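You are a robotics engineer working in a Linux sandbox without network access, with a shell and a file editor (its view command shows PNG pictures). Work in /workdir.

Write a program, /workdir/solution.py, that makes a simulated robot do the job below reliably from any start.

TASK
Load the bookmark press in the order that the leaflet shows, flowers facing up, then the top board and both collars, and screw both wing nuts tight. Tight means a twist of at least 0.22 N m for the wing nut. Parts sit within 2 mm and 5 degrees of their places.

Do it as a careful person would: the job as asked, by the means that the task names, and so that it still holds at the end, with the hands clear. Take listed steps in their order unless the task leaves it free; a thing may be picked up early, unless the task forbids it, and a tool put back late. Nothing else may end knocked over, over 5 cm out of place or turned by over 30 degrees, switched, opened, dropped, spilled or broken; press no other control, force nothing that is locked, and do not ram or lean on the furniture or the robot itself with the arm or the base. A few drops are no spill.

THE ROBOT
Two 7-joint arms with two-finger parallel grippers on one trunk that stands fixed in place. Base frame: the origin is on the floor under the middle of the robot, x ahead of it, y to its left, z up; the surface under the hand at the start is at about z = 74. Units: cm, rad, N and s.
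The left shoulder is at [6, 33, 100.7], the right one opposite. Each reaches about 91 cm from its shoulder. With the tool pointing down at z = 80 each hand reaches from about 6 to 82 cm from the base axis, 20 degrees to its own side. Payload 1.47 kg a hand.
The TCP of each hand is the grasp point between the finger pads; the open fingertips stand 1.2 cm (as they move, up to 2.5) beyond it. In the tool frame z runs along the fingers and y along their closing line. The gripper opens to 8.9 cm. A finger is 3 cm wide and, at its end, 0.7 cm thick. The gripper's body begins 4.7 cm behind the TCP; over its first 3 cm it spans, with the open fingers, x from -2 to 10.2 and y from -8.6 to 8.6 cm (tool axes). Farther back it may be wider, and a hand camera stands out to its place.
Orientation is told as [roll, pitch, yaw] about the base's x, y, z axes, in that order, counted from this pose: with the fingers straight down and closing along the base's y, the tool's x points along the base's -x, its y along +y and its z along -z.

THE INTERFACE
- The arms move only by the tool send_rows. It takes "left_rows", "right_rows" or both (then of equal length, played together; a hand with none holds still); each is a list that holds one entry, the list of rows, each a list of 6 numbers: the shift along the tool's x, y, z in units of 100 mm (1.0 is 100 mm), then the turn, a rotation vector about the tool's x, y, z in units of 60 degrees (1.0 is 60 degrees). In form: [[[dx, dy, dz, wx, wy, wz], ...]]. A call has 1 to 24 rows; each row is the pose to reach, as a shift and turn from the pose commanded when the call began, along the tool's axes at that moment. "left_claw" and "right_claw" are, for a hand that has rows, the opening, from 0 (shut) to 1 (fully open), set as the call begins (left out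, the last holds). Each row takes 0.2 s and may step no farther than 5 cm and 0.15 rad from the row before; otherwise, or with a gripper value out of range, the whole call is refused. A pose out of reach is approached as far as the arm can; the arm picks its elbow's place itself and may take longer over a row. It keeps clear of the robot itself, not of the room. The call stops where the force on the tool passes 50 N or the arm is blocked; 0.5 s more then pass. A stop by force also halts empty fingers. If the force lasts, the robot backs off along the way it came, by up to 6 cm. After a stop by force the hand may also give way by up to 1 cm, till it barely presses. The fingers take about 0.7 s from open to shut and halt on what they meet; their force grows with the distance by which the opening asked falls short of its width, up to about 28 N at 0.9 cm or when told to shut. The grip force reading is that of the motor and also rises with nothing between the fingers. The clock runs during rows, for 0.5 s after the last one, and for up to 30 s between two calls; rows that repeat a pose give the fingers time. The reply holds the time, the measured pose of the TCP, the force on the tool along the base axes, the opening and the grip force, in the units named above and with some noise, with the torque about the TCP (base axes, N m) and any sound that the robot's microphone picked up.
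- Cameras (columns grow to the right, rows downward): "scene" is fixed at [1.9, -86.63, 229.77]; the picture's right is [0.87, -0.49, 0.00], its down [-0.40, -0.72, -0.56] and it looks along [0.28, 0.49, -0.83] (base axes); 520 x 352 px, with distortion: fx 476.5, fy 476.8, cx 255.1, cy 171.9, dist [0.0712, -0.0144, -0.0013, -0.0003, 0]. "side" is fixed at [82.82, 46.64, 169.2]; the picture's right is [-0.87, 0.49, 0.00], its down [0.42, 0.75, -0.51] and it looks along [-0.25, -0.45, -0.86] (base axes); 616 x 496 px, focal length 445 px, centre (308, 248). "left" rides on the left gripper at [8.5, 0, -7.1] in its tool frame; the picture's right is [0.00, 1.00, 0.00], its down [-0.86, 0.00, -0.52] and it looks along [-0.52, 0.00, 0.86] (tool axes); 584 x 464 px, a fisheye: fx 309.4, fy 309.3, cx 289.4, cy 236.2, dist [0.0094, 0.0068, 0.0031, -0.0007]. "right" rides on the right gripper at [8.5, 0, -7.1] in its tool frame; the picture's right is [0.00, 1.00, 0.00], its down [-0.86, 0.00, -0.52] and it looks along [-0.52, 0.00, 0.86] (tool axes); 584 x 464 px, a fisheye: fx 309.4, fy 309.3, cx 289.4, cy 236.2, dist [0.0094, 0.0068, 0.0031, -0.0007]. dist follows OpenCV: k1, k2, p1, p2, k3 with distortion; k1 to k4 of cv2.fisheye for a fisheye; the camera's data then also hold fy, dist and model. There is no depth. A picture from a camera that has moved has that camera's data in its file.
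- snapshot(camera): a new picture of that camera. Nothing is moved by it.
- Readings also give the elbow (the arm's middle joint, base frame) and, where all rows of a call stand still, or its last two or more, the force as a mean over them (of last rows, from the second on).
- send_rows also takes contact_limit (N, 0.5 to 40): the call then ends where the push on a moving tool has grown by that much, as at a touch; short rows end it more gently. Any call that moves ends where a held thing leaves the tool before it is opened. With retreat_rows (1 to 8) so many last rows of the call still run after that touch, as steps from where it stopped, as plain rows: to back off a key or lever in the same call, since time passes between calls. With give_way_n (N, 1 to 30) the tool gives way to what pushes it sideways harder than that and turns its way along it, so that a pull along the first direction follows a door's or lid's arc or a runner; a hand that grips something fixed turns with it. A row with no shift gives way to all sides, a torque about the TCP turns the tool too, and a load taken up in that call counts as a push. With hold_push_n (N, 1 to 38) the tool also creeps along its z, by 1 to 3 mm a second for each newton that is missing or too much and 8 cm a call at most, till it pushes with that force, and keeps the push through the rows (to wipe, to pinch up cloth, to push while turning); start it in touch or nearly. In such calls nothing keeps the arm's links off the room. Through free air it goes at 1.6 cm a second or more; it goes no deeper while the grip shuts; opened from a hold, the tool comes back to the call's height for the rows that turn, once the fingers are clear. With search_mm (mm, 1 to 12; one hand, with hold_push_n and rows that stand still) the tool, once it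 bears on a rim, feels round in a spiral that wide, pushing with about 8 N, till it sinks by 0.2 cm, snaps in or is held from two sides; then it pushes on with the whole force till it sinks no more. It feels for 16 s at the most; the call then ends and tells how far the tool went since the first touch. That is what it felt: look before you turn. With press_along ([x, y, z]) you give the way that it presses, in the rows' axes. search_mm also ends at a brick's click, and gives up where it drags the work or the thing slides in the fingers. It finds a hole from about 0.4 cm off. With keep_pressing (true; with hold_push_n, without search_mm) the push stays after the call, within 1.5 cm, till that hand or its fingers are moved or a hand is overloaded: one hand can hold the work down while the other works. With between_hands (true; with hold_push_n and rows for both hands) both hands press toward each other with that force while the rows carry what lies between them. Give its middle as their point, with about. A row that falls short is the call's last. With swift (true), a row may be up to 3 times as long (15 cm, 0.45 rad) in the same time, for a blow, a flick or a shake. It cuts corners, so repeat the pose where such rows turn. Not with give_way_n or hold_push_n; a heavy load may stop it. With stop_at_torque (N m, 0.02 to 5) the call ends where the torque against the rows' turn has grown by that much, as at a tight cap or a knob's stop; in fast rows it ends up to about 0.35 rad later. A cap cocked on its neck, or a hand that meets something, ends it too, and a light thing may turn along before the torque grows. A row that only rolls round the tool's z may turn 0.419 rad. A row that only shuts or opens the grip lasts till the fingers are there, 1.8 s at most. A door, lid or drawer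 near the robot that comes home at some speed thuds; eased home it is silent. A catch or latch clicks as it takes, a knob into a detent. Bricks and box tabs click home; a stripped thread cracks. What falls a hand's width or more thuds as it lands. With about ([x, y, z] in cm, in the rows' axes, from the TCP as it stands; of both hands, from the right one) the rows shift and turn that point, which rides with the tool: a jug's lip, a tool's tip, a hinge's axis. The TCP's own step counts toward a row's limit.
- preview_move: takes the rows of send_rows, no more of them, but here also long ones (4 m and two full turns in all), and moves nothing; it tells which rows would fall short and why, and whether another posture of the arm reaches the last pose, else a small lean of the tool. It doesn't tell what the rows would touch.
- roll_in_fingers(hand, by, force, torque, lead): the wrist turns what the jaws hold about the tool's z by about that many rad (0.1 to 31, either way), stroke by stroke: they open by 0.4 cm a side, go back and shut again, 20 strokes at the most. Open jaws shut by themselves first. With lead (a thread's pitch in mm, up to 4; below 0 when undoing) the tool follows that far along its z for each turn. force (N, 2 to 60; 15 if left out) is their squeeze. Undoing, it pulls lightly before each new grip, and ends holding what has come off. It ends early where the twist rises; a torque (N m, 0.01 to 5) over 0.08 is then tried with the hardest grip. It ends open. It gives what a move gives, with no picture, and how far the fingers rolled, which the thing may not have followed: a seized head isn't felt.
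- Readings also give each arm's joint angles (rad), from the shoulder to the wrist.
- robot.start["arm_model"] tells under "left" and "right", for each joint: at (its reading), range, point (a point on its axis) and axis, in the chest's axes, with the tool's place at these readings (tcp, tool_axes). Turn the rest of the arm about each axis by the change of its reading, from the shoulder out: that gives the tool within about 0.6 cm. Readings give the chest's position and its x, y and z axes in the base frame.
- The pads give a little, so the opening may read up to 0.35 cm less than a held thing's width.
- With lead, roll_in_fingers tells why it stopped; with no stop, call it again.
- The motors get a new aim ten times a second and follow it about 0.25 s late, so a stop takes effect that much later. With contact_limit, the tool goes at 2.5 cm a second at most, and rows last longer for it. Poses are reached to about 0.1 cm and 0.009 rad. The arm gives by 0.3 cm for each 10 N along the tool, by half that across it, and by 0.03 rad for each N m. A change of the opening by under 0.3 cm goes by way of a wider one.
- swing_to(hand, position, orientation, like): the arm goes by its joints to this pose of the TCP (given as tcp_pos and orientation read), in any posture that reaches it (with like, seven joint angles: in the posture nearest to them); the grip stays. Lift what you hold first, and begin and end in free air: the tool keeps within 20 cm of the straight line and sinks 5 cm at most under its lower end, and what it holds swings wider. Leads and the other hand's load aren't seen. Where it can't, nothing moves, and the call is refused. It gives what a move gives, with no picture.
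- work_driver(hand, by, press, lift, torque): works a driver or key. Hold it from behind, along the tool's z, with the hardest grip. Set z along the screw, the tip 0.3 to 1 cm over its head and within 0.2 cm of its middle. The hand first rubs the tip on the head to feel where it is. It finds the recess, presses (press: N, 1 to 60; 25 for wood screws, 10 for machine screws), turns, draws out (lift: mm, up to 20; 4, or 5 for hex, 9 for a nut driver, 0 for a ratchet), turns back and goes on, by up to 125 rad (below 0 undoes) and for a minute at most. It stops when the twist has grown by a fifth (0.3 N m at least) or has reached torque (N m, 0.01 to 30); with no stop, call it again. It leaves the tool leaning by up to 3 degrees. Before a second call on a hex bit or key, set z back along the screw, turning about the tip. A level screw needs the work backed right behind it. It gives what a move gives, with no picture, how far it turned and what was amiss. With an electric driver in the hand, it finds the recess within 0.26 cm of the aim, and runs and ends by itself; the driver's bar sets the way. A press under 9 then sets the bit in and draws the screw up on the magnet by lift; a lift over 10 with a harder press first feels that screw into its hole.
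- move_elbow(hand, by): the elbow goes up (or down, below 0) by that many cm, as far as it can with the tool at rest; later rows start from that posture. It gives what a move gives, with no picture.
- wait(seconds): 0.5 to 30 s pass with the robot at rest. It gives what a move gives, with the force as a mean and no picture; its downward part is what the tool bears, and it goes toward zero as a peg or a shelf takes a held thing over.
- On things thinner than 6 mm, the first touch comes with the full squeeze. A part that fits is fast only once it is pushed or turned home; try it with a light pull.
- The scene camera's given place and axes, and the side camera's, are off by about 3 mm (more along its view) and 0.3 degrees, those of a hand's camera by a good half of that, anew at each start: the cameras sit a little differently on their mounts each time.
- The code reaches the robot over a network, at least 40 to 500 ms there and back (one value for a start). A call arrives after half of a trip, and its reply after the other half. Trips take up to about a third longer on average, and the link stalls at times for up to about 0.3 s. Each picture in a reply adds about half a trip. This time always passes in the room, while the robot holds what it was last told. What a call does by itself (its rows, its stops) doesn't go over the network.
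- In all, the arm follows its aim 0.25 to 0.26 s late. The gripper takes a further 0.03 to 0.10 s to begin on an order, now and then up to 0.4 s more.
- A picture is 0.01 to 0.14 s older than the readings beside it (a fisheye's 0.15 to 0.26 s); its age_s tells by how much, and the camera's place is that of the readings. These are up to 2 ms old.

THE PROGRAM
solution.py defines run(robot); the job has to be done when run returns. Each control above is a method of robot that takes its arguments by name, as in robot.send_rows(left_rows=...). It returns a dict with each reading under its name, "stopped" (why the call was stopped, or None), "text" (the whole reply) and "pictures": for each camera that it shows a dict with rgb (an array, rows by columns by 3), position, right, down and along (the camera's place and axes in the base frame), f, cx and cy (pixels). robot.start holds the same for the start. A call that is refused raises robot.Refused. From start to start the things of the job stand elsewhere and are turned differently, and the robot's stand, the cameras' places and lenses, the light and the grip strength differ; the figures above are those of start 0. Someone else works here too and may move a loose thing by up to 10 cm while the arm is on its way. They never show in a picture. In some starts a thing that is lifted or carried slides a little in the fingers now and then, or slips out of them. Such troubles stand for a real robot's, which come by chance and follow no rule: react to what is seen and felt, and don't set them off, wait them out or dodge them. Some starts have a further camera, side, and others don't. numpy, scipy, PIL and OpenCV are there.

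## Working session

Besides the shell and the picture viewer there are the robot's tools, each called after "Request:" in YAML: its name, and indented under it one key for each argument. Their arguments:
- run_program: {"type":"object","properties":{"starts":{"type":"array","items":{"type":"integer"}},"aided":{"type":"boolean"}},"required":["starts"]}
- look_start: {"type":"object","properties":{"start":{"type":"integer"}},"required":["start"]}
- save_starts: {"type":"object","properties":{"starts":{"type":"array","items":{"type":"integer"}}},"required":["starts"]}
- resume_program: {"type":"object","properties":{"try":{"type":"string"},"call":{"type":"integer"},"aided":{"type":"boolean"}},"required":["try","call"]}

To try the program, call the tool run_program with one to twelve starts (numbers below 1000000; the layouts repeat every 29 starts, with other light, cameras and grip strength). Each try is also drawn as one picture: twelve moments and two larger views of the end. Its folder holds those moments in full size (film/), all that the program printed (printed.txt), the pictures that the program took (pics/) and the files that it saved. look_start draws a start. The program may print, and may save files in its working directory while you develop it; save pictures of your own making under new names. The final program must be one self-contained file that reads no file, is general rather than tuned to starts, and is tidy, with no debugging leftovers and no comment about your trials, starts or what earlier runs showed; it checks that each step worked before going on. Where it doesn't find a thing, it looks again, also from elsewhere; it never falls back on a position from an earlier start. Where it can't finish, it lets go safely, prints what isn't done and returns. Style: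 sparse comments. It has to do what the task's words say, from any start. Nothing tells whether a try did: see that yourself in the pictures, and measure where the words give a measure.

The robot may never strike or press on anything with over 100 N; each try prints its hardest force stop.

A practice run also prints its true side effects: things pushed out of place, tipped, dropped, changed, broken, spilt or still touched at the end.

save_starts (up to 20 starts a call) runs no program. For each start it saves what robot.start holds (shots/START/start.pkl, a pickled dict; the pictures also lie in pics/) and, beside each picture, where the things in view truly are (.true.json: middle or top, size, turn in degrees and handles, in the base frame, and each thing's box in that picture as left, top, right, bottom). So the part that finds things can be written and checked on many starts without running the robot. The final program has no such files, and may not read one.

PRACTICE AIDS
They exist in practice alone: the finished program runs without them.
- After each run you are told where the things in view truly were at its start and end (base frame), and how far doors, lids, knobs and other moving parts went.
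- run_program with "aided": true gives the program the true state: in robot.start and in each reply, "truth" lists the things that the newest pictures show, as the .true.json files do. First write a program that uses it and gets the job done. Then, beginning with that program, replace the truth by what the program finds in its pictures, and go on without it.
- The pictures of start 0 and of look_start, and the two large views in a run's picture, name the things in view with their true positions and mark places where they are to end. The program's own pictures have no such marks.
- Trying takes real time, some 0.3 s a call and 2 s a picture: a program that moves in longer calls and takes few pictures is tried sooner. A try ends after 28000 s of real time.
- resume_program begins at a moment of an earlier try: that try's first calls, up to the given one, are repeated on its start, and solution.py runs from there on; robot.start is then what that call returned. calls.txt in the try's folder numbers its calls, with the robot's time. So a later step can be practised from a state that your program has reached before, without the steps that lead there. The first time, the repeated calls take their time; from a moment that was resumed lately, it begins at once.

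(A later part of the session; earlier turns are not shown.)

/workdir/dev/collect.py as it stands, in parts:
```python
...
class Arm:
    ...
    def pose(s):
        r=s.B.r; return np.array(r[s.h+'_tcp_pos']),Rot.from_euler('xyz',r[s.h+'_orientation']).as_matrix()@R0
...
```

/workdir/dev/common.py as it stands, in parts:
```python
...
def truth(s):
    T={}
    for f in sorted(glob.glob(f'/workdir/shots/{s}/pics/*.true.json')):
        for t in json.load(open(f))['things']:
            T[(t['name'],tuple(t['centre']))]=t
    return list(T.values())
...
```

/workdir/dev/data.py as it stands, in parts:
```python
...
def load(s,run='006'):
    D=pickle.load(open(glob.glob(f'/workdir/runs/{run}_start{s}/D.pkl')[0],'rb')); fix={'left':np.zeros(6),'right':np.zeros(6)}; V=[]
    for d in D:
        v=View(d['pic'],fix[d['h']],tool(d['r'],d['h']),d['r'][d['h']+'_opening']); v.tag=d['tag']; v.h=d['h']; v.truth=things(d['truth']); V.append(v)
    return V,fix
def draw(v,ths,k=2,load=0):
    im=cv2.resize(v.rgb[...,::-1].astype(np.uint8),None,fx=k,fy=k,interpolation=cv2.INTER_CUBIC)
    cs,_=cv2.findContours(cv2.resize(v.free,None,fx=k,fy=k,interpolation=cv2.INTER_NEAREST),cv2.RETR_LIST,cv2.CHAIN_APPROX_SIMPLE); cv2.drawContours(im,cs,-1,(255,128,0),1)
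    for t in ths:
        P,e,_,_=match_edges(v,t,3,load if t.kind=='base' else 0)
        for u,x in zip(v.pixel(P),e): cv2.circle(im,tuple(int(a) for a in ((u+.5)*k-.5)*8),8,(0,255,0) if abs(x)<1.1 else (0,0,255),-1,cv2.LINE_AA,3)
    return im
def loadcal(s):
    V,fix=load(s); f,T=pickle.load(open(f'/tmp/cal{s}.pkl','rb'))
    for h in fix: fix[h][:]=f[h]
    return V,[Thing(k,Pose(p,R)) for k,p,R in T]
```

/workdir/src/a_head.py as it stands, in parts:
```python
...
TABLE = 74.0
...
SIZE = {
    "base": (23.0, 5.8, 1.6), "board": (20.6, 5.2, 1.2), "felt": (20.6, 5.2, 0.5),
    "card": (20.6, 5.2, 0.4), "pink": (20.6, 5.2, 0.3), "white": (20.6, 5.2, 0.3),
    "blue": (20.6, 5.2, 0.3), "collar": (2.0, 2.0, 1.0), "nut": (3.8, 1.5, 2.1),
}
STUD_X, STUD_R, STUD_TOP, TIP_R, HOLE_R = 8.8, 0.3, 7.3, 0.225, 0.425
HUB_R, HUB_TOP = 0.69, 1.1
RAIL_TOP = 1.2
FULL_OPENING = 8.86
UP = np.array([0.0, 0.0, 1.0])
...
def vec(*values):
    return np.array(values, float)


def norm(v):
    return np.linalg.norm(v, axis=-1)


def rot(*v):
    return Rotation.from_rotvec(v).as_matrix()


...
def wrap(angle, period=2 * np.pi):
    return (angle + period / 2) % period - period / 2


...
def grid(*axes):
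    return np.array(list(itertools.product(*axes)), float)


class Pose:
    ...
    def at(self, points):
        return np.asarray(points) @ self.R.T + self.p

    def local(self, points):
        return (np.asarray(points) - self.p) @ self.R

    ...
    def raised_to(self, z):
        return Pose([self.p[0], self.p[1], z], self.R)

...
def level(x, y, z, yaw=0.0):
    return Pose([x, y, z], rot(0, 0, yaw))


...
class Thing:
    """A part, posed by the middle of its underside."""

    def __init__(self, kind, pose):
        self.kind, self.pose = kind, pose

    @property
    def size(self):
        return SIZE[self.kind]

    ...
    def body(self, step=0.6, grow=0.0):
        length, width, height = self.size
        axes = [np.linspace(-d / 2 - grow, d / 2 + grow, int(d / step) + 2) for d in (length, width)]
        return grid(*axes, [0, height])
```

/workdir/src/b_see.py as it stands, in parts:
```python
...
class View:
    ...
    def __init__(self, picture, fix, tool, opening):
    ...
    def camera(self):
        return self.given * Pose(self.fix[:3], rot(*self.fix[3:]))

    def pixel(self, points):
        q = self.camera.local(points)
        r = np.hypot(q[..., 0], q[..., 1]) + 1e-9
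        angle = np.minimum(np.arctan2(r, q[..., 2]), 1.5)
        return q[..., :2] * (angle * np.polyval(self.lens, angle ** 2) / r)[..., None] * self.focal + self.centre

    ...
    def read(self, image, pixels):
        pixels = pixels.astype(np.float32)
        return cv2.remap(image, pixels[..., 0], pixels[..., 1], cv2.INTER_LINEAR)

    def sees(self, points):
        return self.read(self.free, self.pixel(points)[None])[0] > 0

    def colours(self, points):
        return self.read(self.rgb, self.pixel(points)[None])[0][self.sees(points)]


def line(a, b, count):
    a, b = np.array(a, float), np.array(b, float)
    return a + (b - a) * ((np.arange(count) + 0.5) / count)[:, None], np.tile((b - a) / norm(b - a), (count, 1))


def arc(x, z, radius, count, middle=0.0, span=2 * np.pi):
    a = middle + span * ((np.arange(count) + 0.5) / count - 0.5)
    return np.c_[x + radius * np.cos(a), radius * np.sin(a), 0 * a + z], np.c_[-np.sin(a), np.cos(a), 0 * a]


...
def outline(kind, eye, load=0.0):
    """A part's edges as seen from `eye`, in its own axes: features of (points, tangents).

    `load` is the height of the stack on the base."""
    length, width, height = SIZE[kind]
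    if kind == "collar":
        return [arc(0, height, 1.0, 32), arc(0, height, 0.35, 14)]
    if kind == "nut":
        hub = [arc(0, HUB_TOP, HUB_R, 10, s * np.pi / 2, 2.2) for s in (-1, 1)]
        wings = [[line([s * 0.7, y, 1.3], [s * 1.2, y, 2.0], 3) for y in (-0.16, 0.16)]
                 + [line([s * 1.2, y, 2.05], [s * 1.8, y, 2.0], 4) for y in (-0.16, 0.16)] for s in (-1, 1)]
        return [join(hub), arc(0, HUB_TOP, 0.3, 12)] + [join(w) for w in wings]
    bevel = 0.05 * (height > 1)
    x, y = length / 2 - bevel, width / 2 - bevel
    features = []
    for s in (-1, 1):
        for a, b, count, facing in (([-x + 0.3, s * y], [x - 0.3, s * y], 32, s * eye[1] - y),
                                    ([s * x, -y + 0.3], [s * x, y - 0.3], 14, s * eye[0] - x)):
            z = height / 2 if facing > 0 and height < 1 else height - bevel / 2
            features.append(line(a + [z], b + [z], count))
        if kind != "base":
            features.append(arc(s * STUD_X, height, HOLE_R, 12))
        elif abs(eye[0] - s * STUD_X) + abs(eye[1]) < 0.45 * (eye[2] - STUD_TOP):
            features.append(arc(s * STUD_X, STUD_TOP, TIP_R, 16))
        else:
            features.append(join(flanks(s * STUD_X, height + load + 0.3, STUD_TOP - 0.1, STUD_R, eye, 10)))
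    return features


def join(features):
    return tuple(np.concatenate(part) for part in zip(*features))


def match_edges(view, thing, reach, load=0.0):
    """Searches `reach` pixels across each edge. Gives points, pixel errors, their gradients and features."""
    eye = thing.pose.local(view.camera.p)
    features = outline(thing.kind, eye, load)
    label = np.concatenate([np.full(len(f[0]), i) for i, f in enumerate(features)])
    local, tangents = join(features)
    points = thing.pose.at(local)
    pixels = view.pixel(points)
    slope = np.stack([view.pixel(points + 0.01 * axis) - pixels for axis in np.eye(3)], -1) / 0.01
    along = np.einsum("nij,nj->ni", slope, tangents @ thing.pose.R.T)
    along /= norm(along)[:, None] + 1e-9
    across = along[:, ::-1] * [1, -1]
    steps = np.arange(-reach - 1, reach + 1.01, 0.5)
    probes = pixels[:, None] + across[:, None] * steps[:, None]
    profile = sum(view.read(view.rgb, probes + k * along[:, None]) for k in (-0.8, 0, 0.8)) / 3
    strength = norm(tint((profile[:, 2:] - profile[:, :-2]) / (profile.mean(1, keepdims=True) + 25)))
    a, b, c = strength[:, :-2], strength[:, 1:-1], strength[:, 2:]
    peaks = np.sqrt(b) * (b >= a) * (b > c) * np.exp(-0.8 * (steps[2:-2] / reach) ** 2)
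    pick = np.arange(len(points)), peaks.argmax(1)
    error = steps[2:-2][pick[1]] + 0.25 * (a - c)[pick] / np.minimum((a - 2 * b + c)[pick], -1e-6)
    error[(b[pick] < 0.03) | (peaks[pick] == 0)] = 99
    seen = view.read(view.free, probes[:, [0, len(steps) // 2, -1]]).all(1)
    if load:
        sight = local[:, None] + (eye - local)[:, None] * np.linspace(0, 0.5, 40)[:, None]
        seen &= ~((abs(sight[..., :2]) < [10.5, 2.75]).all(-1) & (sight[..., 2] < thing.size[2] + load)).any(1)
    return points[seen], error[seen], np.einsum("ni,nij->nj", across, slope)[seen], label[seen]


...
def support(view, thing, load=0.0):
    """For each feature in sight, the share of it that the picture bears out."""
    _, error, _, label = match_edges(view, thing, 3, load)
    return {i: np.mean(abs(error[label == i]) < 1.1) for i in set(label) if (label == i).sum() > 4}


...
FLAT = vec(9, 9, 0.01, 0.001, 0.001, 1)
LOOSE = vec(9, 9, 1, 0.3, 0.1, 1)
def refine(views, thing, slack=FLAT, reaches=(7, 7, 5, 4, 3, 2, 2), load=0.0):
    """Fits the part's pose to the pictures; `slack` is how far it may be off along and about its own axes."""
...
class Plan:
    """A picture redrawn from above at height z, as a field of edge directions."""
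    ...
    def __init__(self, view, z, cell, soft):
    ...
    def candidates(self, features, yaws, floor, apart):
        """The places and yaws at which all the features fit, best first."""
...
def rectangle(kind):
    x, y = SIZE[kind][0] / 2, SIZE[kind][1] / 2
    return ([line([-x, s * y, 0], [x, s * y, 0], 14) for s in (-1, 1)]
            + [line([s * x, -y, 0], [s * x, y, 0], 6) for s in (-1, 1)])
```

```bash
cd /workdir && ls src && cat > /tmp/t3.py <<'E'
import sys; sys.path.insert(0,'/workdir/dev')
from data import *
F={}
for s in range(30,42):
    V,T=loadcal(s)
    for v in V:
        G=grid(np.arange(35,80,1.5),np.arange(-50,50,1.5),[74]); C=v.colours(G)
        if len(C)<50: continue
        tab=np.median(C,0)
        body=np.median(v.rgb[445:460,230:350].reshape(-1,3),0)
        F.setdefault('table',[]).append(np.r_[np.log(tab[1:]/tab[0]),np.log(tab[1:]/tab[0])-np.log(body[1:]/body[0]),tab[0]/255])
        b=[t for t in v.truth if t.kind=='board']
        for t in T+[refine([v],x,LOOSE) for x in b]:
            P=t.pose.at(grid(np.linspace(-7.5,7.5,40),np.linspace(-2,2,11),[t.size[2]]))
            if not v.sees(P).all() or norm(v.camera.p-t.pose.p)>50: continue
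            c=np.log((v.colours(P)+10)/(tab+10)); g,bl,L=c[:,1]-c[:,0],c[:,2]-c[:,0],c.mean(1)
            Lm=np.percentile(L,75)
            F.setdefault(t.kind,[]).append([np.median(g),np.median(bl),Lm,np.mean((bl-g>1.0)&(L<Lm-.3)),np.mean((g>.6)&(bl<g+.2)&(L<Lm-.3)),np.mean((bl<g-.0)&(g>.2)),np.mean(L<Lm-.35),np.percentile(bl,75)])
for k in F: print(k,len(F[k])); print(np.percentile(F[k],[0,5,50,95,100],axis=0))
E
python /tmp/t3.py
```

```text
a_head.py
b_see.py
table 168
[[-0.44 -0.87 -0.36 -0.77  0.4 ]
 [-0.4  -0.83 -0.32 -0.66  0.47]
 [-0.33 -0.75 -0.25 -0.55  0.61]
 [-0.26 -0.6  -0.15 -0.37  0.87]
 [-0.22 -0.53 -0.09 -0.2   0.99]]
felt 65
[[ 0.19  0.4  -0.07  0.    0.    0.    0.    0.4 ]
 [ 0.19  0.42  0.04  0.    0.    0.    0.    0.42]
 [ 0.23  0.46  0.17  0.    0.    0.    0.    0.47]
 [ 0.24  0.5   0.27  0.    0.    0.    0.    0.51]
 [ 0.25  0.51  0.3   0.    0.    0.    0.16  0.51]]
card 66
[[-0.01 -0.1   0.09  0.    0.    0.    0.   -0.09]
 [ 0.01 -0.07  0.11  0.    0.    0.    0.   -0.06]
 [ 0.04 -0.    0.25  0.    0.    0.    0.    0.01]
 [ 0.17  0.18  0.36  0.    0.    0.    0.    0.22]
 [ 0.32  0.44  0.38  0.    0.    0.81  0.18  0.45]]
white 39
[[0.2  0.5  0.3  0.   0.   0.   0.02 0.57]
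 [0.21 0.51 0.37 0.   0.   0.   0.07 0.64]
 [0.26 0.63 0.67 0.22 0.   0.   0.38 0.7 ]
 [0.34 0.73 0.84 0.27 0.   0.   0.4  0.75]
 [0.37 0.76 0.88 0.3  0.   0.   0.42 0.78]]
board 33
[[ 0.03 -0.01  0.28  0.    0.    0.    0.22  0.05]
 [ 0.05  0.01  0.31  0.    0.    0.    0.26  0.05]
 [ 0.08  0.1   0.46  0.    0.    0.    0.3   0.15]
 [ 0.13  0.23  0.56  0.    0.    0.03  0.33  0.37]
 [ 0.31  0.45  0.58  0.    0.    0.18  0.43  0.54]]
base 47
[[ 0.04 -0.    0.17  0.    0.    0.    0.    0.04]
 [ 0.06  0.01  0.25  0.    0.    0.    0.    0.06]
 [ 0.09  0.08  0.43  0.    0.    0.    0.    0.13]
 [ 0.24  0.33  0.52  0.    0.    0.    0.19  0.44]
 [ 0.27  0.45  0.52  0.    0.    0.11  0.31  0.56]]
pink 39
[[0.04 0.3  0.3  0.   0.   0.17 0.19 0.32]
 [0.06 0.31 0.33 0.   0.   0.17 0.21 0.32]
 [0.14 0.4  0.54 0.   0.   0.2  0.26 0.45]
 [0.27 0.63 0.67 0.   0.07 0.22 0.28 0.63]
 [0.28 0.66 0.71 0.   0.08 0.25 0.29 0.66]]
blue 33
[[0.25 0.61 0.25 0.   0.   0.05 0.04 0.63]
 [0.29 0.63 0.28 0.   0.   0.06 0.06 0.65]
 [0.39 0.79 0.48 0.   0.   0.09 0.1  0.82]
 [0.44 0.88 0.63 0.   0.   0.12 0.14 0.9 ]
 [0.45 0.9  0.64 0.   0.   0.12 0.18 0.91]]
```

```bash
cd /workdir && python - <<'E'
s=open('src/b_see.py').read()
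s=s.replace('''def match_edges(view, thing, reach, load=0.0):''','''def match_edges(view, thing, reach, load=0.0, faintest=0.03):''')
s=s.replace("error[(b[pick] < 0.03) |","error[(b[pick] < faintest) |")
s=s.replace("match_edges(view, thing, 3, load)\n    return {i: np.mean(abs(error[label == i]) < 1.1)","match_edges(view, thing, 3, load, 0.055)\n    return {i: np.mean(abs(error[label == i]) < 1.1)")
open('src/b_see.py','w').write(s)
E
cat > /tmp/t4.py <<'E'
import sys; sys.path.insert(0,'/workdir/dev')
from data import *
import time
rows=[]; ims=[]
for s in range(30,42):
    V,T=loadcal(s); t0=time.time()
    for iv,v in enumerate(V):
        pl=Plan(v,75.05,.12,.1)
        for kind,r in(('collar',1.0),('nut',.69)):
            F=[arc(0,0,r,8,a,np.pi/2) for a in np.arange(4)*np.pi/2]+[arc(0,0,.33,8)]
            cs=pl.candidates(F,[0],.12,1.5); hit=set()
            for rank,(sc,p,yaw) in enumerate(cs):
                t=min([t for t in v.truth if t.small],key=lambda t:norm(t.pose.p[:2]-p[:2])); d=norm(t.pose.p[:2]-p[:2])
                if d<.6 and t.kind==kind: hit.add(id(t))
                ring=v.colours(p+arc(0,0,.68 if kind=='collar' else .5,16)[0]); out=v.colours(p+arc(0,0,2.3,24)[0])
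                if len(out)<5 or len(ring)<5: continue
                o=np.log(np.median(out,0)+10); c=np.log(np.median(ring,0)+10)-o
                rows.append((s,iv,kind,t.kind if d<.6 else '-',sc,rank,c[1]-c[0],c[2]-c[0],c.mean(),o[1]-o[0],o[2]-o[0],norm(v.camera.p-p)))
            for t in v.truth:
                P=t.pose.at([[0,0,1.05]]); d=P[0]-v.camera.p
                if t.kind==kind and id(t) not in hit and v.sees(P+arc(0,0,1.5,8)[0]).all() and norm(d[:2])<1.0*-d[2]: print('miss',s,iv,kind,'%.0f %.2f'%(norm(d),norm(d[:2])/-d[2]),end='; ')
    print('%.1f'%(time.time()-t0))
pickle.dump(rows,open('/tmp/rows.pkl','wb'))
for kind in('collar','nut'):
    for w in('collar','nut','-'):
        A=np.array([r[4:] for r in rows if r[2]==kind and r[3]==w])
        print(kind,w,len(A)); 
        if len(A): print(np.percentile(A,[0,5,50,95,100],axis=0))
import matplotlib; matplotlib.use('Agg'); import matplotlib.pyplot as plt
f,ax=plt.subplots(1,2,figsize=(14,7))
for a,kind in zip(ax,('collar','nut')):
    for w,c in(('-','k'),('collar','orange'),('nut','b')):
        A=np.array([r[4:] for r in rows if r[2]==kind and r[3]==w and -.5<r[9]<-.12 and r[10]<-.3])
        if len(A): a.scatter(A[:,2],A[:,3],s=A[:,0]**2*100,c=c)
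plt.savefig('view/a.png')
E
python /tmp/t4.py
```

```text
miss 30 10 nut 51 0.82; 3.6
3.4
3.1
3.2
2.8
2.9
2.9
3.1
3.5
2.9
3.3
3.2
collar collar 197
[[ 0.15  0.   -0.13 -0.94 -0.78 -0.43 -0.88 14.31]
 [ 0.34  0.    0.   -0.74 -0.45 -0.38 -0.82 16.56]
 [ 0.61  0.    0.05 -0.52 -0.11 -0.32 -0.66 40.31]
 [ 0.79  2.    0.25  0.36  0.54 -0.21 -0.42 56.48]
 [ 0.85 15.    0.3   0.52  0.79 -0.08 -0.09 60.37]]
collar nut 188
[[ 0.17  0.    0.03  0.09 -0.29 -0.44 -0.86 14.62]
 [ 0.21  0.    0.14  0.31 -0.07 -0.38 -0.81 15.6 ]
 [ 0.31  2.    0.21  0.46  0.19 -0.32 -0.67 40.08]
 [ 0.43  5.    0.28  0.57  0.48 -0.21 -0.43 56.24]
 [ 0.47 11.    0.35  0.67  0.61 -0.15 -0.27 59.42]]
collar - 2266
[[ 0.12  0.   -0.75 -1.85 -1.85 -0.52 -0.96 14.45]
 [ 0.13  2.   -0.6  -1.   -1.05 -0.37 -0.79 17.78]
 [ 0.18  9.   -0.04 -0.04 -0.51 -0.14 -0.29 39.93]
 [ 0.3  15.    0.35  0.41  0.51  0.1   0.13 57.51]
 [ 0.51 15.    0.57  0.92  1.17  0.26  0.39 62.05]]
nut collar 192
[[ 0.19  0.   -0.03 -0.82 -0.61 -0.44 -0.88 14.32]
 [ 0.29  0.    0.01 -0.76 -0.48 -0.38 -0.82 16.56]
 [ 0.39  2.    0.05 -0.55 -0.14 -0.32 -0.67 40.47]
 [ 0.44  6.    0.25  0.33  0.52 -0.22 -0.46 56.58]
 [ 0.46 10.    0.29  0.53  0.71 -0.08 -0.12 61.08]]
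nut nut 186
[[ 0.2   0.    0.    0.14 -0.06 -0.43 -0.86 14.64]
 [ 0.3   0.    0.19  0.39  0.05 -0.38 -0.81 15.65]
 [ 0.56  0.    0.26  0.55  0.34 -0.32 -0.67 39.92]
 [ 0.77  5.    0.33  0.66  0.75 -0.2  -0.42 55.16]
 [ 0.82 15.    0.36  0.7   0.9  -0.   -0.15 59.41]]
nut - 2308
[[ 0.12  0.   -0.71 -2.08 -1.74 -0.46 -0.91 14.24]
 [ 0.15  1.   -0.58 -1.24 -1.08 -0.37 -0.79 18.48]
 [ 0.25  9.   -0.02 -0.   -0.36 -0.18 -0.32 39.22]
 [ 0.4  15.    0.19  0.28  0.31  0.11  0.16 56.48]
 [ 0.58 15.    0.59  0.9   1.08  0.19  0.33 61.83]]Traceback (most recent call last):
  File "/tmp/t4.py", line 29, in <module>
    import matplotlib; matplotlib.use('Agg'); import matplotlib.pyplot as plt
    ^^^^^^^^^^^^^^^^^
ModuleNotFoundError: No module named 'matplotlib'
```

```bash
cd /workdir && ls runs/006_start30/pics | head -5 && cat > /tmp/t5.py <<'E'
import sys; sys.path.insert(0,'/workdir/dev')
from data import *
V,T=loadcal(30); ims=[]
for v in (V[1],V[9]):
    im=draw(v,[],1.5)
    for run,col in((9.65,(0,0,255)),(13.4,(255,0,0))):
        for y in(27,-15):
            for u in v.pixel(line([79.45,y,74],[79.45+run,y,100.5],30)[0]): cv2.circle(im,tuple(int(a*1.5) for a in u),1,col,-1)
    for u in v.pixel(line([79.45,-15,74],[79.45,27,74],30)[0]): cv2.circle(im,tuple(int(a*1.5) for a in u),1,(0,255,0),-1)
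    for c,yaw in(((54.8,35.4),-82),((55.1,-22),-91)):
        P=level(*c,74,np.radians(yaw))
        for L in [line([x,-16.5,1.2],[x,16.5,1.2],30) for x in(-6.6,-5.8,5.8,6.6)]+[line([-6,y,.8],[6,y,.8],12) for y in(15,16.5)]:
            for u in v.pixel(P.at(L[0])): cv2.circle(im,tuple(int((a+.5)*1.5) for a in u),1,(0,255,0),-1)
    ims.append(im)
cv2.imwrite('view/a.png',np.hstack(ims))
E
python /tmp/t5.py
```

```text
000_left.json
000_left.png
000_right.json
000_right.png
000_scene.json
```

View /workdir/view/a.png

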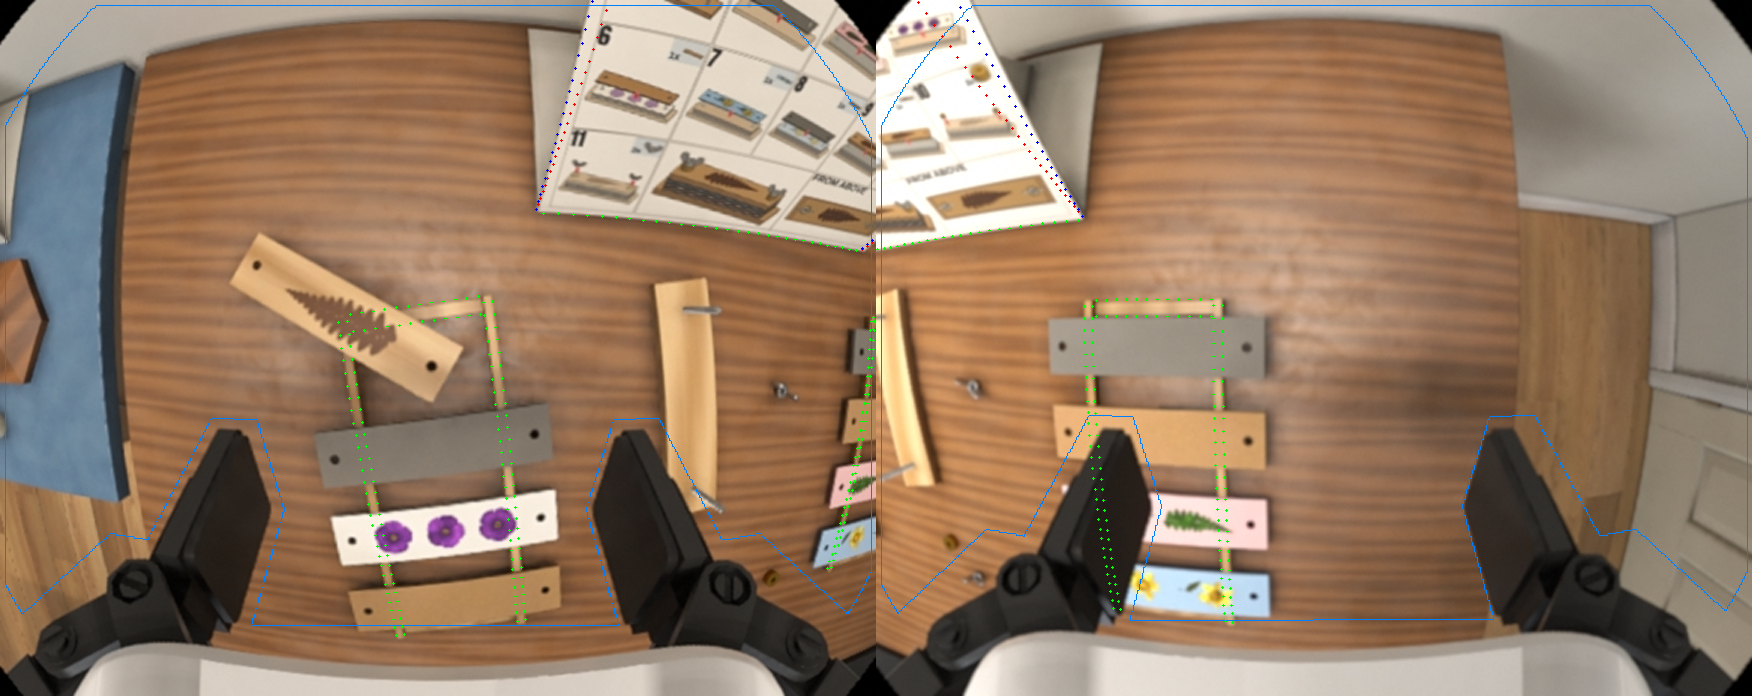

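```bash
cd /workdir && cat > /tmp/t5.py <<'E'
import sys; sys.path.insert(0,'/workdir/dev')
from data import *
ims=[]
for s in (34,35,39,38):
    V,T=loadcal(s)
    f=max([t for t in T if t.kind=='felt'],key=lambda t:t.pose.p[1]); w=[t for t in T if t.kind=='white'][0]
    d=f.pose.p-w.pose.p; P=level(*((f.pose.p+w.pose.p)/2)[:2],74,np.arctan2(d[1],d[0]))
    for v in V:
        if v.h=='left' and v.sees(P.at(grid([14,17],[-6,6],[1]))).all() and norm(v.camera.p-P.at([16,0,0]))<40:
            G=P.at(np.stack([*np.meshgrid(np.arange(13.5,18.5,.025),np.arange(-8,8,.025),indexing='ij'),np.full((200,640),1.2)],-1))
            im=v.read(v.rgb,v.pixel(G))[...,::-1].astype(np.uint8).copy(); e=P.local(v.camera.p)
            cv2.putText(im,'%d eye %.1f %.1f %.1f'%(s,*e),(200,14),0,.5,(255,255,255))
            for x in(14,15,16,17,18): im[int((x-13.5)*40),300:340]=(255,0,0)
            ims.append(im)
ims=ims[:12]; ims+=[ims[0]*0]*(12-len(ims))
cv2.imwrite('view/a.png',np.vstack([np.hstack(ims[i:i+3]) for i in(0,3,6,9)]))
E
python /tmp/t5.py
```

```text
(no output)
```

View /workdir/view/a.png

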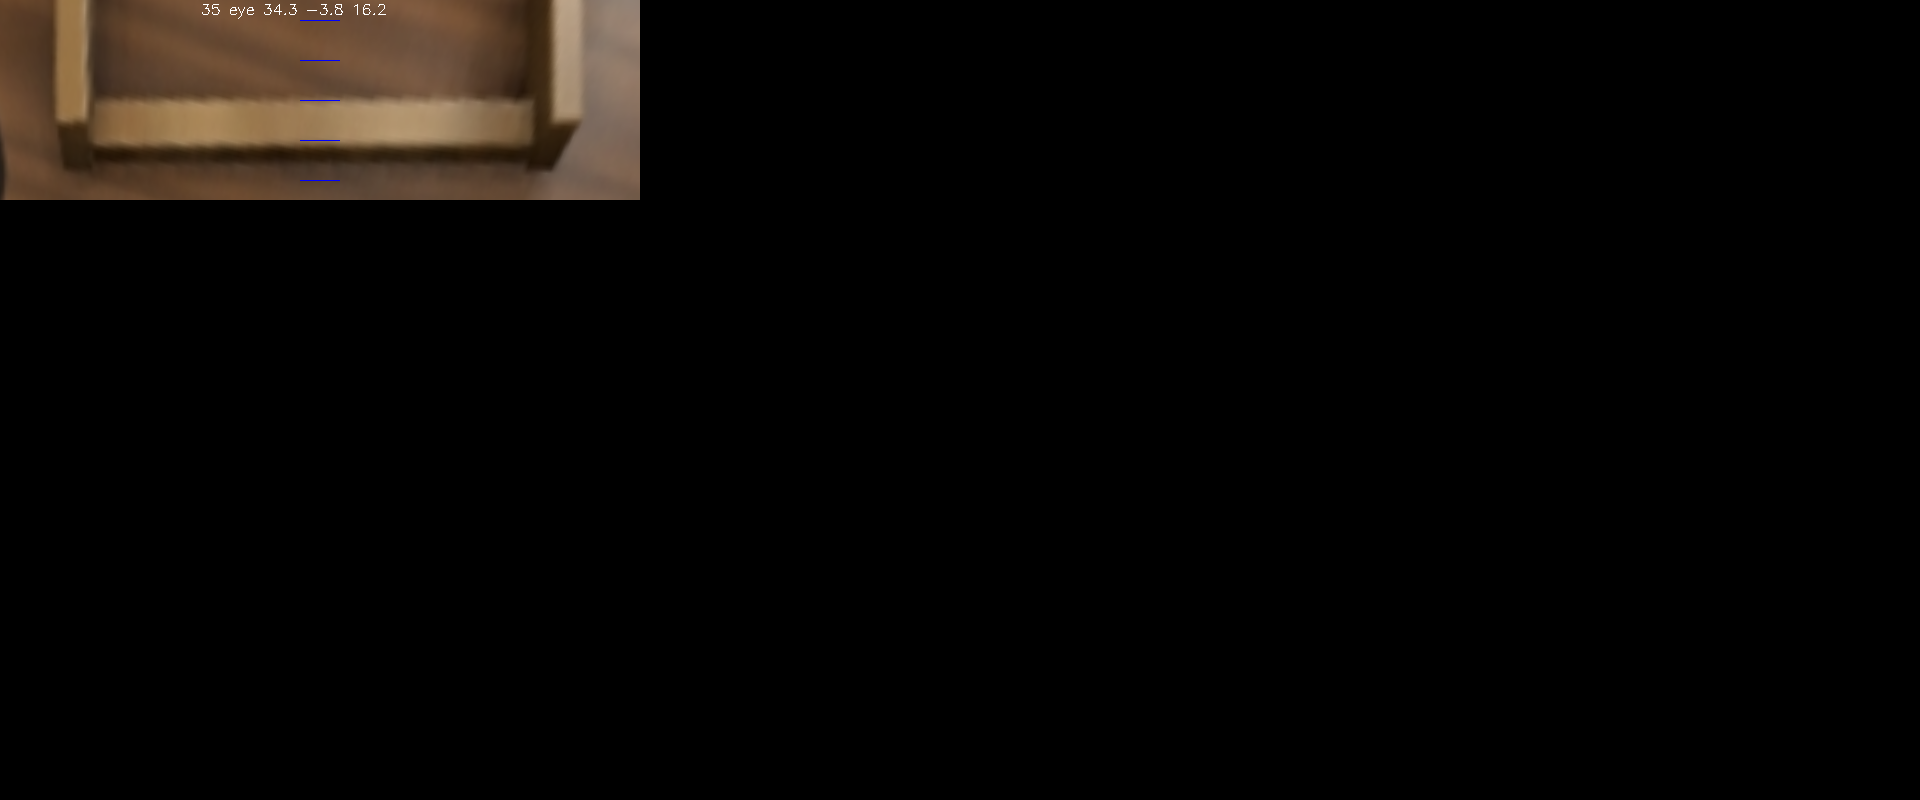

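```bash
cd /workdir && python - <<'E'
s=open('src/a_head.py').read()
s=s.replace('''"nut": (3.8, 1.5, 2.1),
}''','''"nut": (3.8, 1.5, 2.1),
    "rest": (13.2, 33.0, 1.2), "tip": (0.6, 0.6, 0.0),
}''').replace("RAIL_TOP = 1.2\n","RAIL_TOP, RAIL_X, SLOTS = 1.2, 6.2, (-12.3, -4.1, 4.1, 12.3)\n")
s=s.replace('''    def __init__(self, kind, pose):
        self.kind, self.pose = kind, pose
''','''    def __init__(self, kind, pose, score=0.0):
        self.kind, self.pose, self.score = kind, pose, score
''')
s=s.replace('''        return grid(*axes, [0, height])
''','''        return self.pose.at(grid(*axes, [0, height]))

    def covers(self, point, grow=0.0):
        return (abs(self.pose.local(point)[..., :2]) < np.array(self.size[:2]) / 2 + grow).all(-1)
''')
s=s.replace('''    return np.array(list(itertools.product(*axes)), float)''','''    return np.stack(np.meshgrid(*axes, indexing="ij"), -1).reshape(-1, len(axes)).astype(float)''')
open('src/a_head.py','w').write(s)
s=open('src/b_see.py').read()
s=s.replace('''    if kind == "collar":
        return''','''    if kind == "tip":
        return [arc(0, 0, TIP_R, 20)]
    if kind == "rest":
        return [join([line([x + d, y - 4, height], [x + d, y + 4, height], 8)
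                      for x in (-RAIL_X, RAIL_X) for d in (-0.38, 0.38)]) for y in SLOTS]
    if kind == "collar":
        return''')
s=s.replace('''    def colours(self, points):
        return self.read(self.rgb, self.pixel(points)[None])[0][self.sees(points)]
''','''    def colours(self, points):
        """Log colours at those of the points that are in sight."""
        return np.log(self.read(self.rgb, self.pixel(points)[None])[0][self.sees(points)] + 10)
''')
s+='''def hues(colours):
    """Green and blue against red."""
    return colours[..., 1] - colours[..., 0], colours[..., 2] - colours[..., 0]


def plate_kind(view, pose, height):
    """Tells the plates apart by their flowers and colour; None where the picture doesn't show it."""
    face, middle, rims = (view.colours(pose.at(grid(np.linspace(-x, x, 40), ys, [height])))
                          for x, ys in ((7.5, np.linspace(-2, 2, 11)), (3, [-0.5, 0, 0.5]), (3, [-2.3, 2.3])))
    if len(face) < 300 or min(len(middle), len(rims)) < 40:
        return None
    green, blue = hues(face)
    if np.mean((green < -0.25) & (blue > green + 0.35)) > 0.1:
        return "white"
    leaves = np.mean((green > 0.05) & (blue < green - 0.25))
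    if np.percentile(blue, 40) > -0.3 and np.mean(blue < green - 0.3) > 0.03:
        return "pink" if leaves > 0.11 else "blue"
    if leaves > 0.11:
        return "pink"
    if np.median(middle[:, 1]) < np.median(rims[:, 1]) - 0.35:
        return "board"
    if np.median(face[:, 0]) > np.log(255):
        return None
    return "felt" if np.median(blue) > -0.45 else "card"


def quality(view, thing, load=0.0, hidden=0):
    """The share of the part's outline that the picture bears out; 0 if more than `hidden` features are unseen."""
    shares = list(support(view, thing, load).values())
    if len(shares) < len(outline(thing.kind, UP)) - hidden:
        return 0.0
    return float(np.mean(shares))


def lay_flat(views, thing):
    """Refits a plate as lying level, if it nearly does so on the table or on a rest."""
    for z in (TABLE, TABLE + RAIL_TOP):
        if abs(thing.pose.p[2] - z) < 0.5 and thing.pose.tilt < 0.2:
            flat = refine(views, Thing(thing.kind, level(*thing.pose.p[:2], z, thing.pose.yaw)), FLAT, (5, 4, 3, 2, 2))
            misfit = [np.minimum(abs(join([match_edges(v, t, 3) for v in views])[1]), 1.5).mean() for t in (flat, thing)]
            if misfit[0] < misfit[1] + 0.08:
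                return flat
    return thing


def spot_plates(view):
    plan, found = Plan(view, TABLE + 1.6, 0.3, 0.07), []
    for _, p, yaw in plan.candidates(rectangle("card"), np.arange(60) * np.pi / 60, 0.24, 2.5):
        plate = refine([view], Thing("card", level(*p[:2], p[2] - 0.4, yaw)), LOOSE, (4, 4, 3, 3, 2, 2))
        kind = quality(view, plate) > 0.7 and plate_kind(view, plate.pose, 0.4)
        if kind:
            plate = Thing(kind, plate.pose * Pose([0, 0, 0.4 - SIZE[kind][2]]))
            plate = lay_flat([view], refine([view], plate, LOOSE, (4, 3, 3, 2, 2)))
            shares = support(view, plate)
            plate.score = quality(view, plate)
            if plate.score > 0.8 and min(shares.values()) > 0.3 and -0.7 < plate.pose.p[2] - TABLE < 8:
                found.append(plate)
    return distinct(found)


def spot_base(view, load=0.0):
    plan, found = Plan(view, TABLE + 1.6, 0.3, 0.07), []
    for _, p, yaw in plan.candidates(rectangle("base"), np.arange(60) * np.pi / 60, 0.24, 2.5):
        base = refine([view], Thing("base", level(*p[:2], TABLE, yaw)), FLAT, (5, 4, 3, 3, 2, 2), load)
        base.score = quality(view, base, load, 2 * bool(load))
        if base.score > 0.75 and (load or plate_kind(view, base.pose, 1.6) in ("card", None)):
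            found.append(base)
    return distinct(found)


def wing_yaw(view, nut):
    """The yaw at which the most grey lies where the tops of the wings would be."""
    tops = np.array([[s * x, 0, z] for s in (-1, 1) for x, z in ((0.9, 1.6), (1.1, 1.9), (1.35, 2.1), (1.6, 2.05))])
    yaws = np.arange(45) * np.pi / 45
    points = np.array([(Pose(nut.pose.p, nut.pose.R @ rot(0, 0, nut_yaw))).at(tops) for nut_yaw in yaws])
    blue = np.log(view.read(view.rgb, view.pixel(points)) + 10) @ vec(-0.7, 0, 1)
    return yaws[blue.mean(1).argmax()]


def small_kind(view, p):
    """Whether the ring round `p` is brass or steel, as against what lies about it."""
    ring, about = view.colours(p + arc(0, 0, 0.52, 16)[0]), view.colours(p + arc(0, 0, 2.3, 24)[0])
    if len(ring) < 12 or len(about) < 12:
        return None
    green, blue = hues(np.median(ring, 0))
    table_green, table_blue = hues(np.median(about, 0))
    if not (-0.55 < table_green < -0.03 and table_blue < -0.15):
        return None
    if np.median(ring[:, :2]) > np.log(255):
        return "glare"
    if blue - green < table_blue - table_green - 0.12 or (green > table_green + 0.1 and blue < green - 0.3):
        return "collar"
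    return "nut" if blue > table_blue + 0.2 and blue > -0.45 else None


def spot_small(view):
    plan, found = Plan(view, TABLE + 1.05, 0.12, 0.1), []
    for kind, radius in (("collar", 1.0), ("nut", HUB_R)):
        rings = [arc(0, 0, radius, 8, a, np.pi / 2) for a in np.arange(4) * np.pi / 2] + [arc(0, 0, 0.33, 8)]
        for score, p, _ in plan.candidates(rings, [0], 0.3, 1.5):
            if small_kind(view, p) in (kind, "glare"):
                part = Thing(kind, level(*p[:2], TABLE))
                if kind == "nut":
                    part.pose = level(*p[:2], TABLE, wing_yaw(view, part))
                part = refine([view], part, FLAT, (3, 3, 2, 2))
                part.score = score + 0.3 * quality(view, part)
                if part.score > 0.55:
                    found.append(part)
    return distinct(found)


def distinct(things):
    """Keeps the best of those that claim the same place."""
    kept = []
    for thing in sorted(things, key=lambda t: -t.score):
        if not any(same_place(thing, other) for other in kept):
            kept.append(thing)
    return kept


def same_place(a, b):
    return a.small == b.small and norm((a.pose.p - b.pose.p)[:2]) < (1.5 if a.small else 3.5)


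def spot_rests(views, plates):
    """The rests under the plates that lie on rails."""
    rests = []
    for plate in plates:
        if abs(plate.pose.p[2] - TABLE - RAIL_TOP) < 0.15 and plate.pose.tilt < 0.02:
            for y in SLOTS:
                rest = Thing("rest", (plate.pose * Pose([0, -y, 0])).raised_to(TABLE))
                slots = rest.pose.at(grid([0], SLOTS, [RAIL_TOP]))
                shares = [support(view, rest) for view in views]
                rest.score = sum(2.0 if min(norm(p.pose.p - slot) for p in plates) < 0.8
                                 else np.mean([s[i] for s in shares if i in s] or [0]) for i, slot in enumerate(slots))
                rests.append(rest)
    kept = []
    for rest in sorted(rests, key=lambda t: -t.score):
        if rest.score > 4.5 and all(norm(rest.pose.p - other.pose.p) > 27 for other in kept):
            kept.append(rest)
    return kept


def spot_leaflet(views):
    """The middle of the leaflet's lower edge: a long step from wood to white paper."""
    cell = 0.5
    x, y = np.meshgrid(np.arange(60, 105, cell), np.arange(-65, 65, cell))
    white, count = np.zeros(x.shape), np.full(x.shape, 0.1)
    for view in views:
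        pixels = view.pixel(np.stack([x, y, 0 * x + TABLE], -1))
        seen = view.read(view.free, pixels)
        white += seen * (hues(np.log(view.read(view.rgb, pixels) + 10))[1] > -0.33)
        count += seen
    best = (0.5, None)
    for yaw in np.linspace(-0.3, 0.3, 21):
        kernel = np.zeros((111, 111))
        for xs, ys, weight in (([0.5, 1], np.arange(-20.5, 21, cell), 1), ([-0.5, -1], np.arange(-20.5, 21, cell), -0.7),
                               ([0.5, 1], [-24, -23, -22, 22, 23, 24], -0.3)):
            index = np.rint(level(0, 0, 0, yaw).at(grid(xs, ys, [0]))[:, 1::-1] / cell).astype(int) + 55
            np.add.at(kernel, tuple(index.T), weight / len(index))
        score = cv2.filter2D(white / count, -1, kernel, borderType=cv2.BORDER_CONSTANT)
        if score.max() > best[0]:
            best = score.max(), level(x.flat[score.argmax()], y.flat[score.argmax()], TABLE, yaw)
    return best[1]


'''
open('src/b_see.py','w').write(s)
E
cat > /tmp/t6.py <<'E'
import sys; sys.path.insert(0,'/workdir/dev')
from data import *
import time
for s in map(int,sys.argv[1:]):
    V,fix=load(s); t0=time.time(); SV=[v for v in V if v.tag=='survey']; TR=V[len(SV)//2].truth if 0 else SV[-1].truth
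    seen={}; P=[]
    for iv,v in enumerate(SV):
        pl=spot_plates(v); P+=pl
        for t in pl+spot_base(v)+spot_small(v):
            m=[i for i,x in enumerate(v.truth) if x.kind==t.kind and same_place(x,t)]
            if m: seen.setdefault((t.kind,m[0]),[]).append('%.2f'%t.score+('' if t.kind!='board' else '/t%.0f'%np.degrees(t.pose.tilt))+('!%.1f'%norm((t.pose.p-v.truth[m[0]].pose.p)) if norm((t.pose.p-v.truth[m[0]].pose.p))>.8 else '')+('!y' if t.kind!='collar' and abs(wrap(t.pose.yaw-v.truth[m[0]].pose.yaw,np.pi))>.2 else ''))
            else: print('   false',iv,t.kind,t.pose.p,'%.2f'%t.score,[x.kind for x in v.truth if x.covers(t.pose.p,1.5)])
    print(s,'%.0fs'%(time.time()-t0),len(seen),'; '.join(k[0]+' '+(' '.join(x) if len(x)<3 or k[0]=='board' or '!' in ''.join(x) else '%dx'%len(x)) for k,x in seen.items()))
    L=spot_leaflet(SV); D=pickle.load(open(f'runs/006_start{s}/D.pkl','rb'))[-1]['truth']
    print('   tilt',[t['tilt'] for t in D if t['name']=='top board'],'leaf',L.p[:2]-[t['centre'][:2] for t in D if t['name']=='leaflet'][0]+[9.65,0],'%.2f'%L.yaw,'rests',[(min(norm(r.pose.p[:2]-t['centre'][:2]) for t in D if t['name']=='layer rest').round(1).item(),round(float(r.score),1)) for r in spot_rests(SV,distinct(P))])
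E
(python /tmp/t6.py 30 31 32 33 34 35 > /tmp/o1 2>&1 &) ; python /tmp/t6.py 36 37 38 39 40 41 > /tmp/o2 2>&1; sleep 8; cat /tmp/o1 /tmp/o2
```

```text
30 14s 13 white 3x; felt 4x; card 0.93 0.93; collar 5x; collar 6x; nut 7x; nut 3x; board 1.00/t9 0.87/t8!1.5; felt 0.99 0.91!0.8 0.89; card 0.99 0.99 0.97!0.9; base 1.00; blue 3x; pink 3x
   tilt [8] leaf [0.05 0.  ] 0.00 rests [(0.1, 8.0), (0.2, 6.8)]
31 12s 13 white 4x; felt 5x; card 3x; collar 5x; board 1.00/t0 1.00/t0 1.00/t0; base 5x; nut 0.56!1.2!y 0.84 0.72 0.97; pink 4x; felt 3x; blue 4x; card 3x; nut 0.66 0.91 0.65!y 0.68 0.97; collar 4x
   tilt [0] leaf [0.05 0.  ] 0.00 rests [(0.3, 8.0), (0.5, 8.0)]
32 12s 13 white 1.00 1.00; felt 3x; card 0.95 0.91!0.8; collar 6x; collar 7x; board 1.00/t3 1.00/t1; nut 3x; felt 6x; nut 3x; blue 4x; pink 4x; card 4x; base 0.99 0.98
   tilt [0] leaf [0.05 0.2 ] 0.00 rests [(0.3, 8.0), (0.2, 8.0)]
33 13s 13 white 3x; felt 1.00 1.00 1.00!0.8 1.00; card 0.91 0.97 0.99!1.1; base 3x; collar 8x; board 1.00/t0 1.00/t0; collar 3x; nut 0.82 1.01 0.74!y 0.94; nut 4x; felt 6x; blue 3x; pink 3x; card 3x
   tilt [0] leaf [-0.35  0.4 ] 0.00 rests [(0.4, 8.0), (0.3, 6.1)]
   false 0 nut [57.73 22.88 74.  ] 0.58 ['white']
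   false 1 nut [57.5  22.92 74.  ] 0.58 ['white']
   false 3 nut [57.73 23.31 74.  ] 0.57 ['white']
34 12s 13 white 3x; felt 5x; card 3x; board 1.00/t1 0.98/t1!1.0; nut 0.70!y 0.93 0.89 0.98; collar 6x; collar 5x; nut 3x; base 4x; blue 3x; pink 4x; card 1.00 0.99; felt 1.00 1.00
   tilt [0] leaf [0.05 0.  ] 0.00 rests [(0.2, 8.0), (0.2, 6.8)]
35 14s 13 white 3x; felt 3x; card 3x; base 3x; collar 6x; nut 6x; collar 5x; board 1.00/t3 1.00/t2; nut 4x; felt 3x; card 5x; blue 3x; pink 3x
   tilt [0] leaf [0.15 0.1 ] 0.00 rests [(0.2, 8.0), (0.4, 7.0)]
   false 0 felt [53.22 37.84 75.2 ] 0.92 ['card']
36 14s 13 white 4x; base 0.94 0.98; collar 6x; nut 0.86 0.67 0.88 0.58!y 0.69!y; board 0.99/t14 1.00/t14; card 0.89; nut 3x; collar 4x; pink 4x; card 3x; felt 0.97; felt 0.97 1.00!1.1; blue 3x
   tilt [15] leaf [0.05 0.  ] 0.00 rests [(0.1, 6.7), (0.1, 6.3)]
37 12s 13 white 1.00 1.00 0.90!1.3; felt 5x; card 0.94 0.95; base 4x; nut 0.57!y 0.93 0.88 0.57!y 0.82 0.62; board 1.00/t1 1.00/t1 1.00/t1!1.3; collar 7x; nut 0.59!y 0.97 0.59!y 0.80; collar 4x; pink 3x; blue 0.99 1.00; card 0.99; felt 0.83 0.97
   tilt [0] leaf [ 0.05 -0.5 ] 0.00 rests [(0.2, 8.0)]
38 12s 13 white 3x; felt 3x; card 0.90; collar 4x; collar 5x; board 1.00/t1 1.00/t1; nut 4x; pink 3x; felt 0.99!0.8 0.97 0.99; card 0.99!0.8 1.00 0.99 0.98; base 0.83 0.98; nut 3x; blue 3x
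   tilt [0] leaf [-0.15  0.2 ] 0.00 rests [(0.0, 6.2)]
39 12s 13 white 3x; felt 4x; card 3x; base 3x; nut 0.94 0.81 1.01 0.71!y 0.92!y; collar 4x; collar 6x; board 1.00/t3 1.00/t1; felt 3x; card 5x; nut 0.60 0.93 0.86!y 0.77!y 0.99 0.95; pink 3x; blue 3x
   tilt [0] leaf [0.55 0.  ] 0.00 rests [(0.2, 8.0), (0.2, 6.8)]
40 11s 12 white 0.92 0.88 1.00 1.00 0.97 0.90!1.0; collar 0.82 0.72 0.91 0.76 0.55!1.2 0.88; board 1.00/t7 1.00/t7!0.9; felt 3x; nut 0.92 0.63!y 0.79; nut 0.85 0.86 0.62!y 0.66 0.77; collar 6x; base 0.98 0.95; blue 1.00 0.97; pink 0.97 1.00 1.00!0.8; card 0.97 0.96; felt 0.89 1.00
   tilt [6] leaf [0.05 0.  ] 0.00 rests [(0.1, 8.0), (0.2, 4.9)]
   false 5 collar [100.37 -16.31  74.  ] 0.60 []
41 13s 13 white 3x; felt 1.00 1.00 1.00 1.00!1.0; nut 0.63!0.9!y 0.70 0.94 0.65 0.88; nut 0.62!1.0!y 0.58!0.9!y 1.01 0.94 0.78!y 0.66!y 0.99 0.92; board 1.00/t0 1.00/t1; card 0.93; pink 4x; collar 3x; collar 3x; blue 3x; base 0.91 0.84; card 4x; felt 0.94 1.00
   tilt [0] leaf [0.05 0.2 ] 0.00 rests [(0.4, 6.7), (0.7, 6.2)]
```

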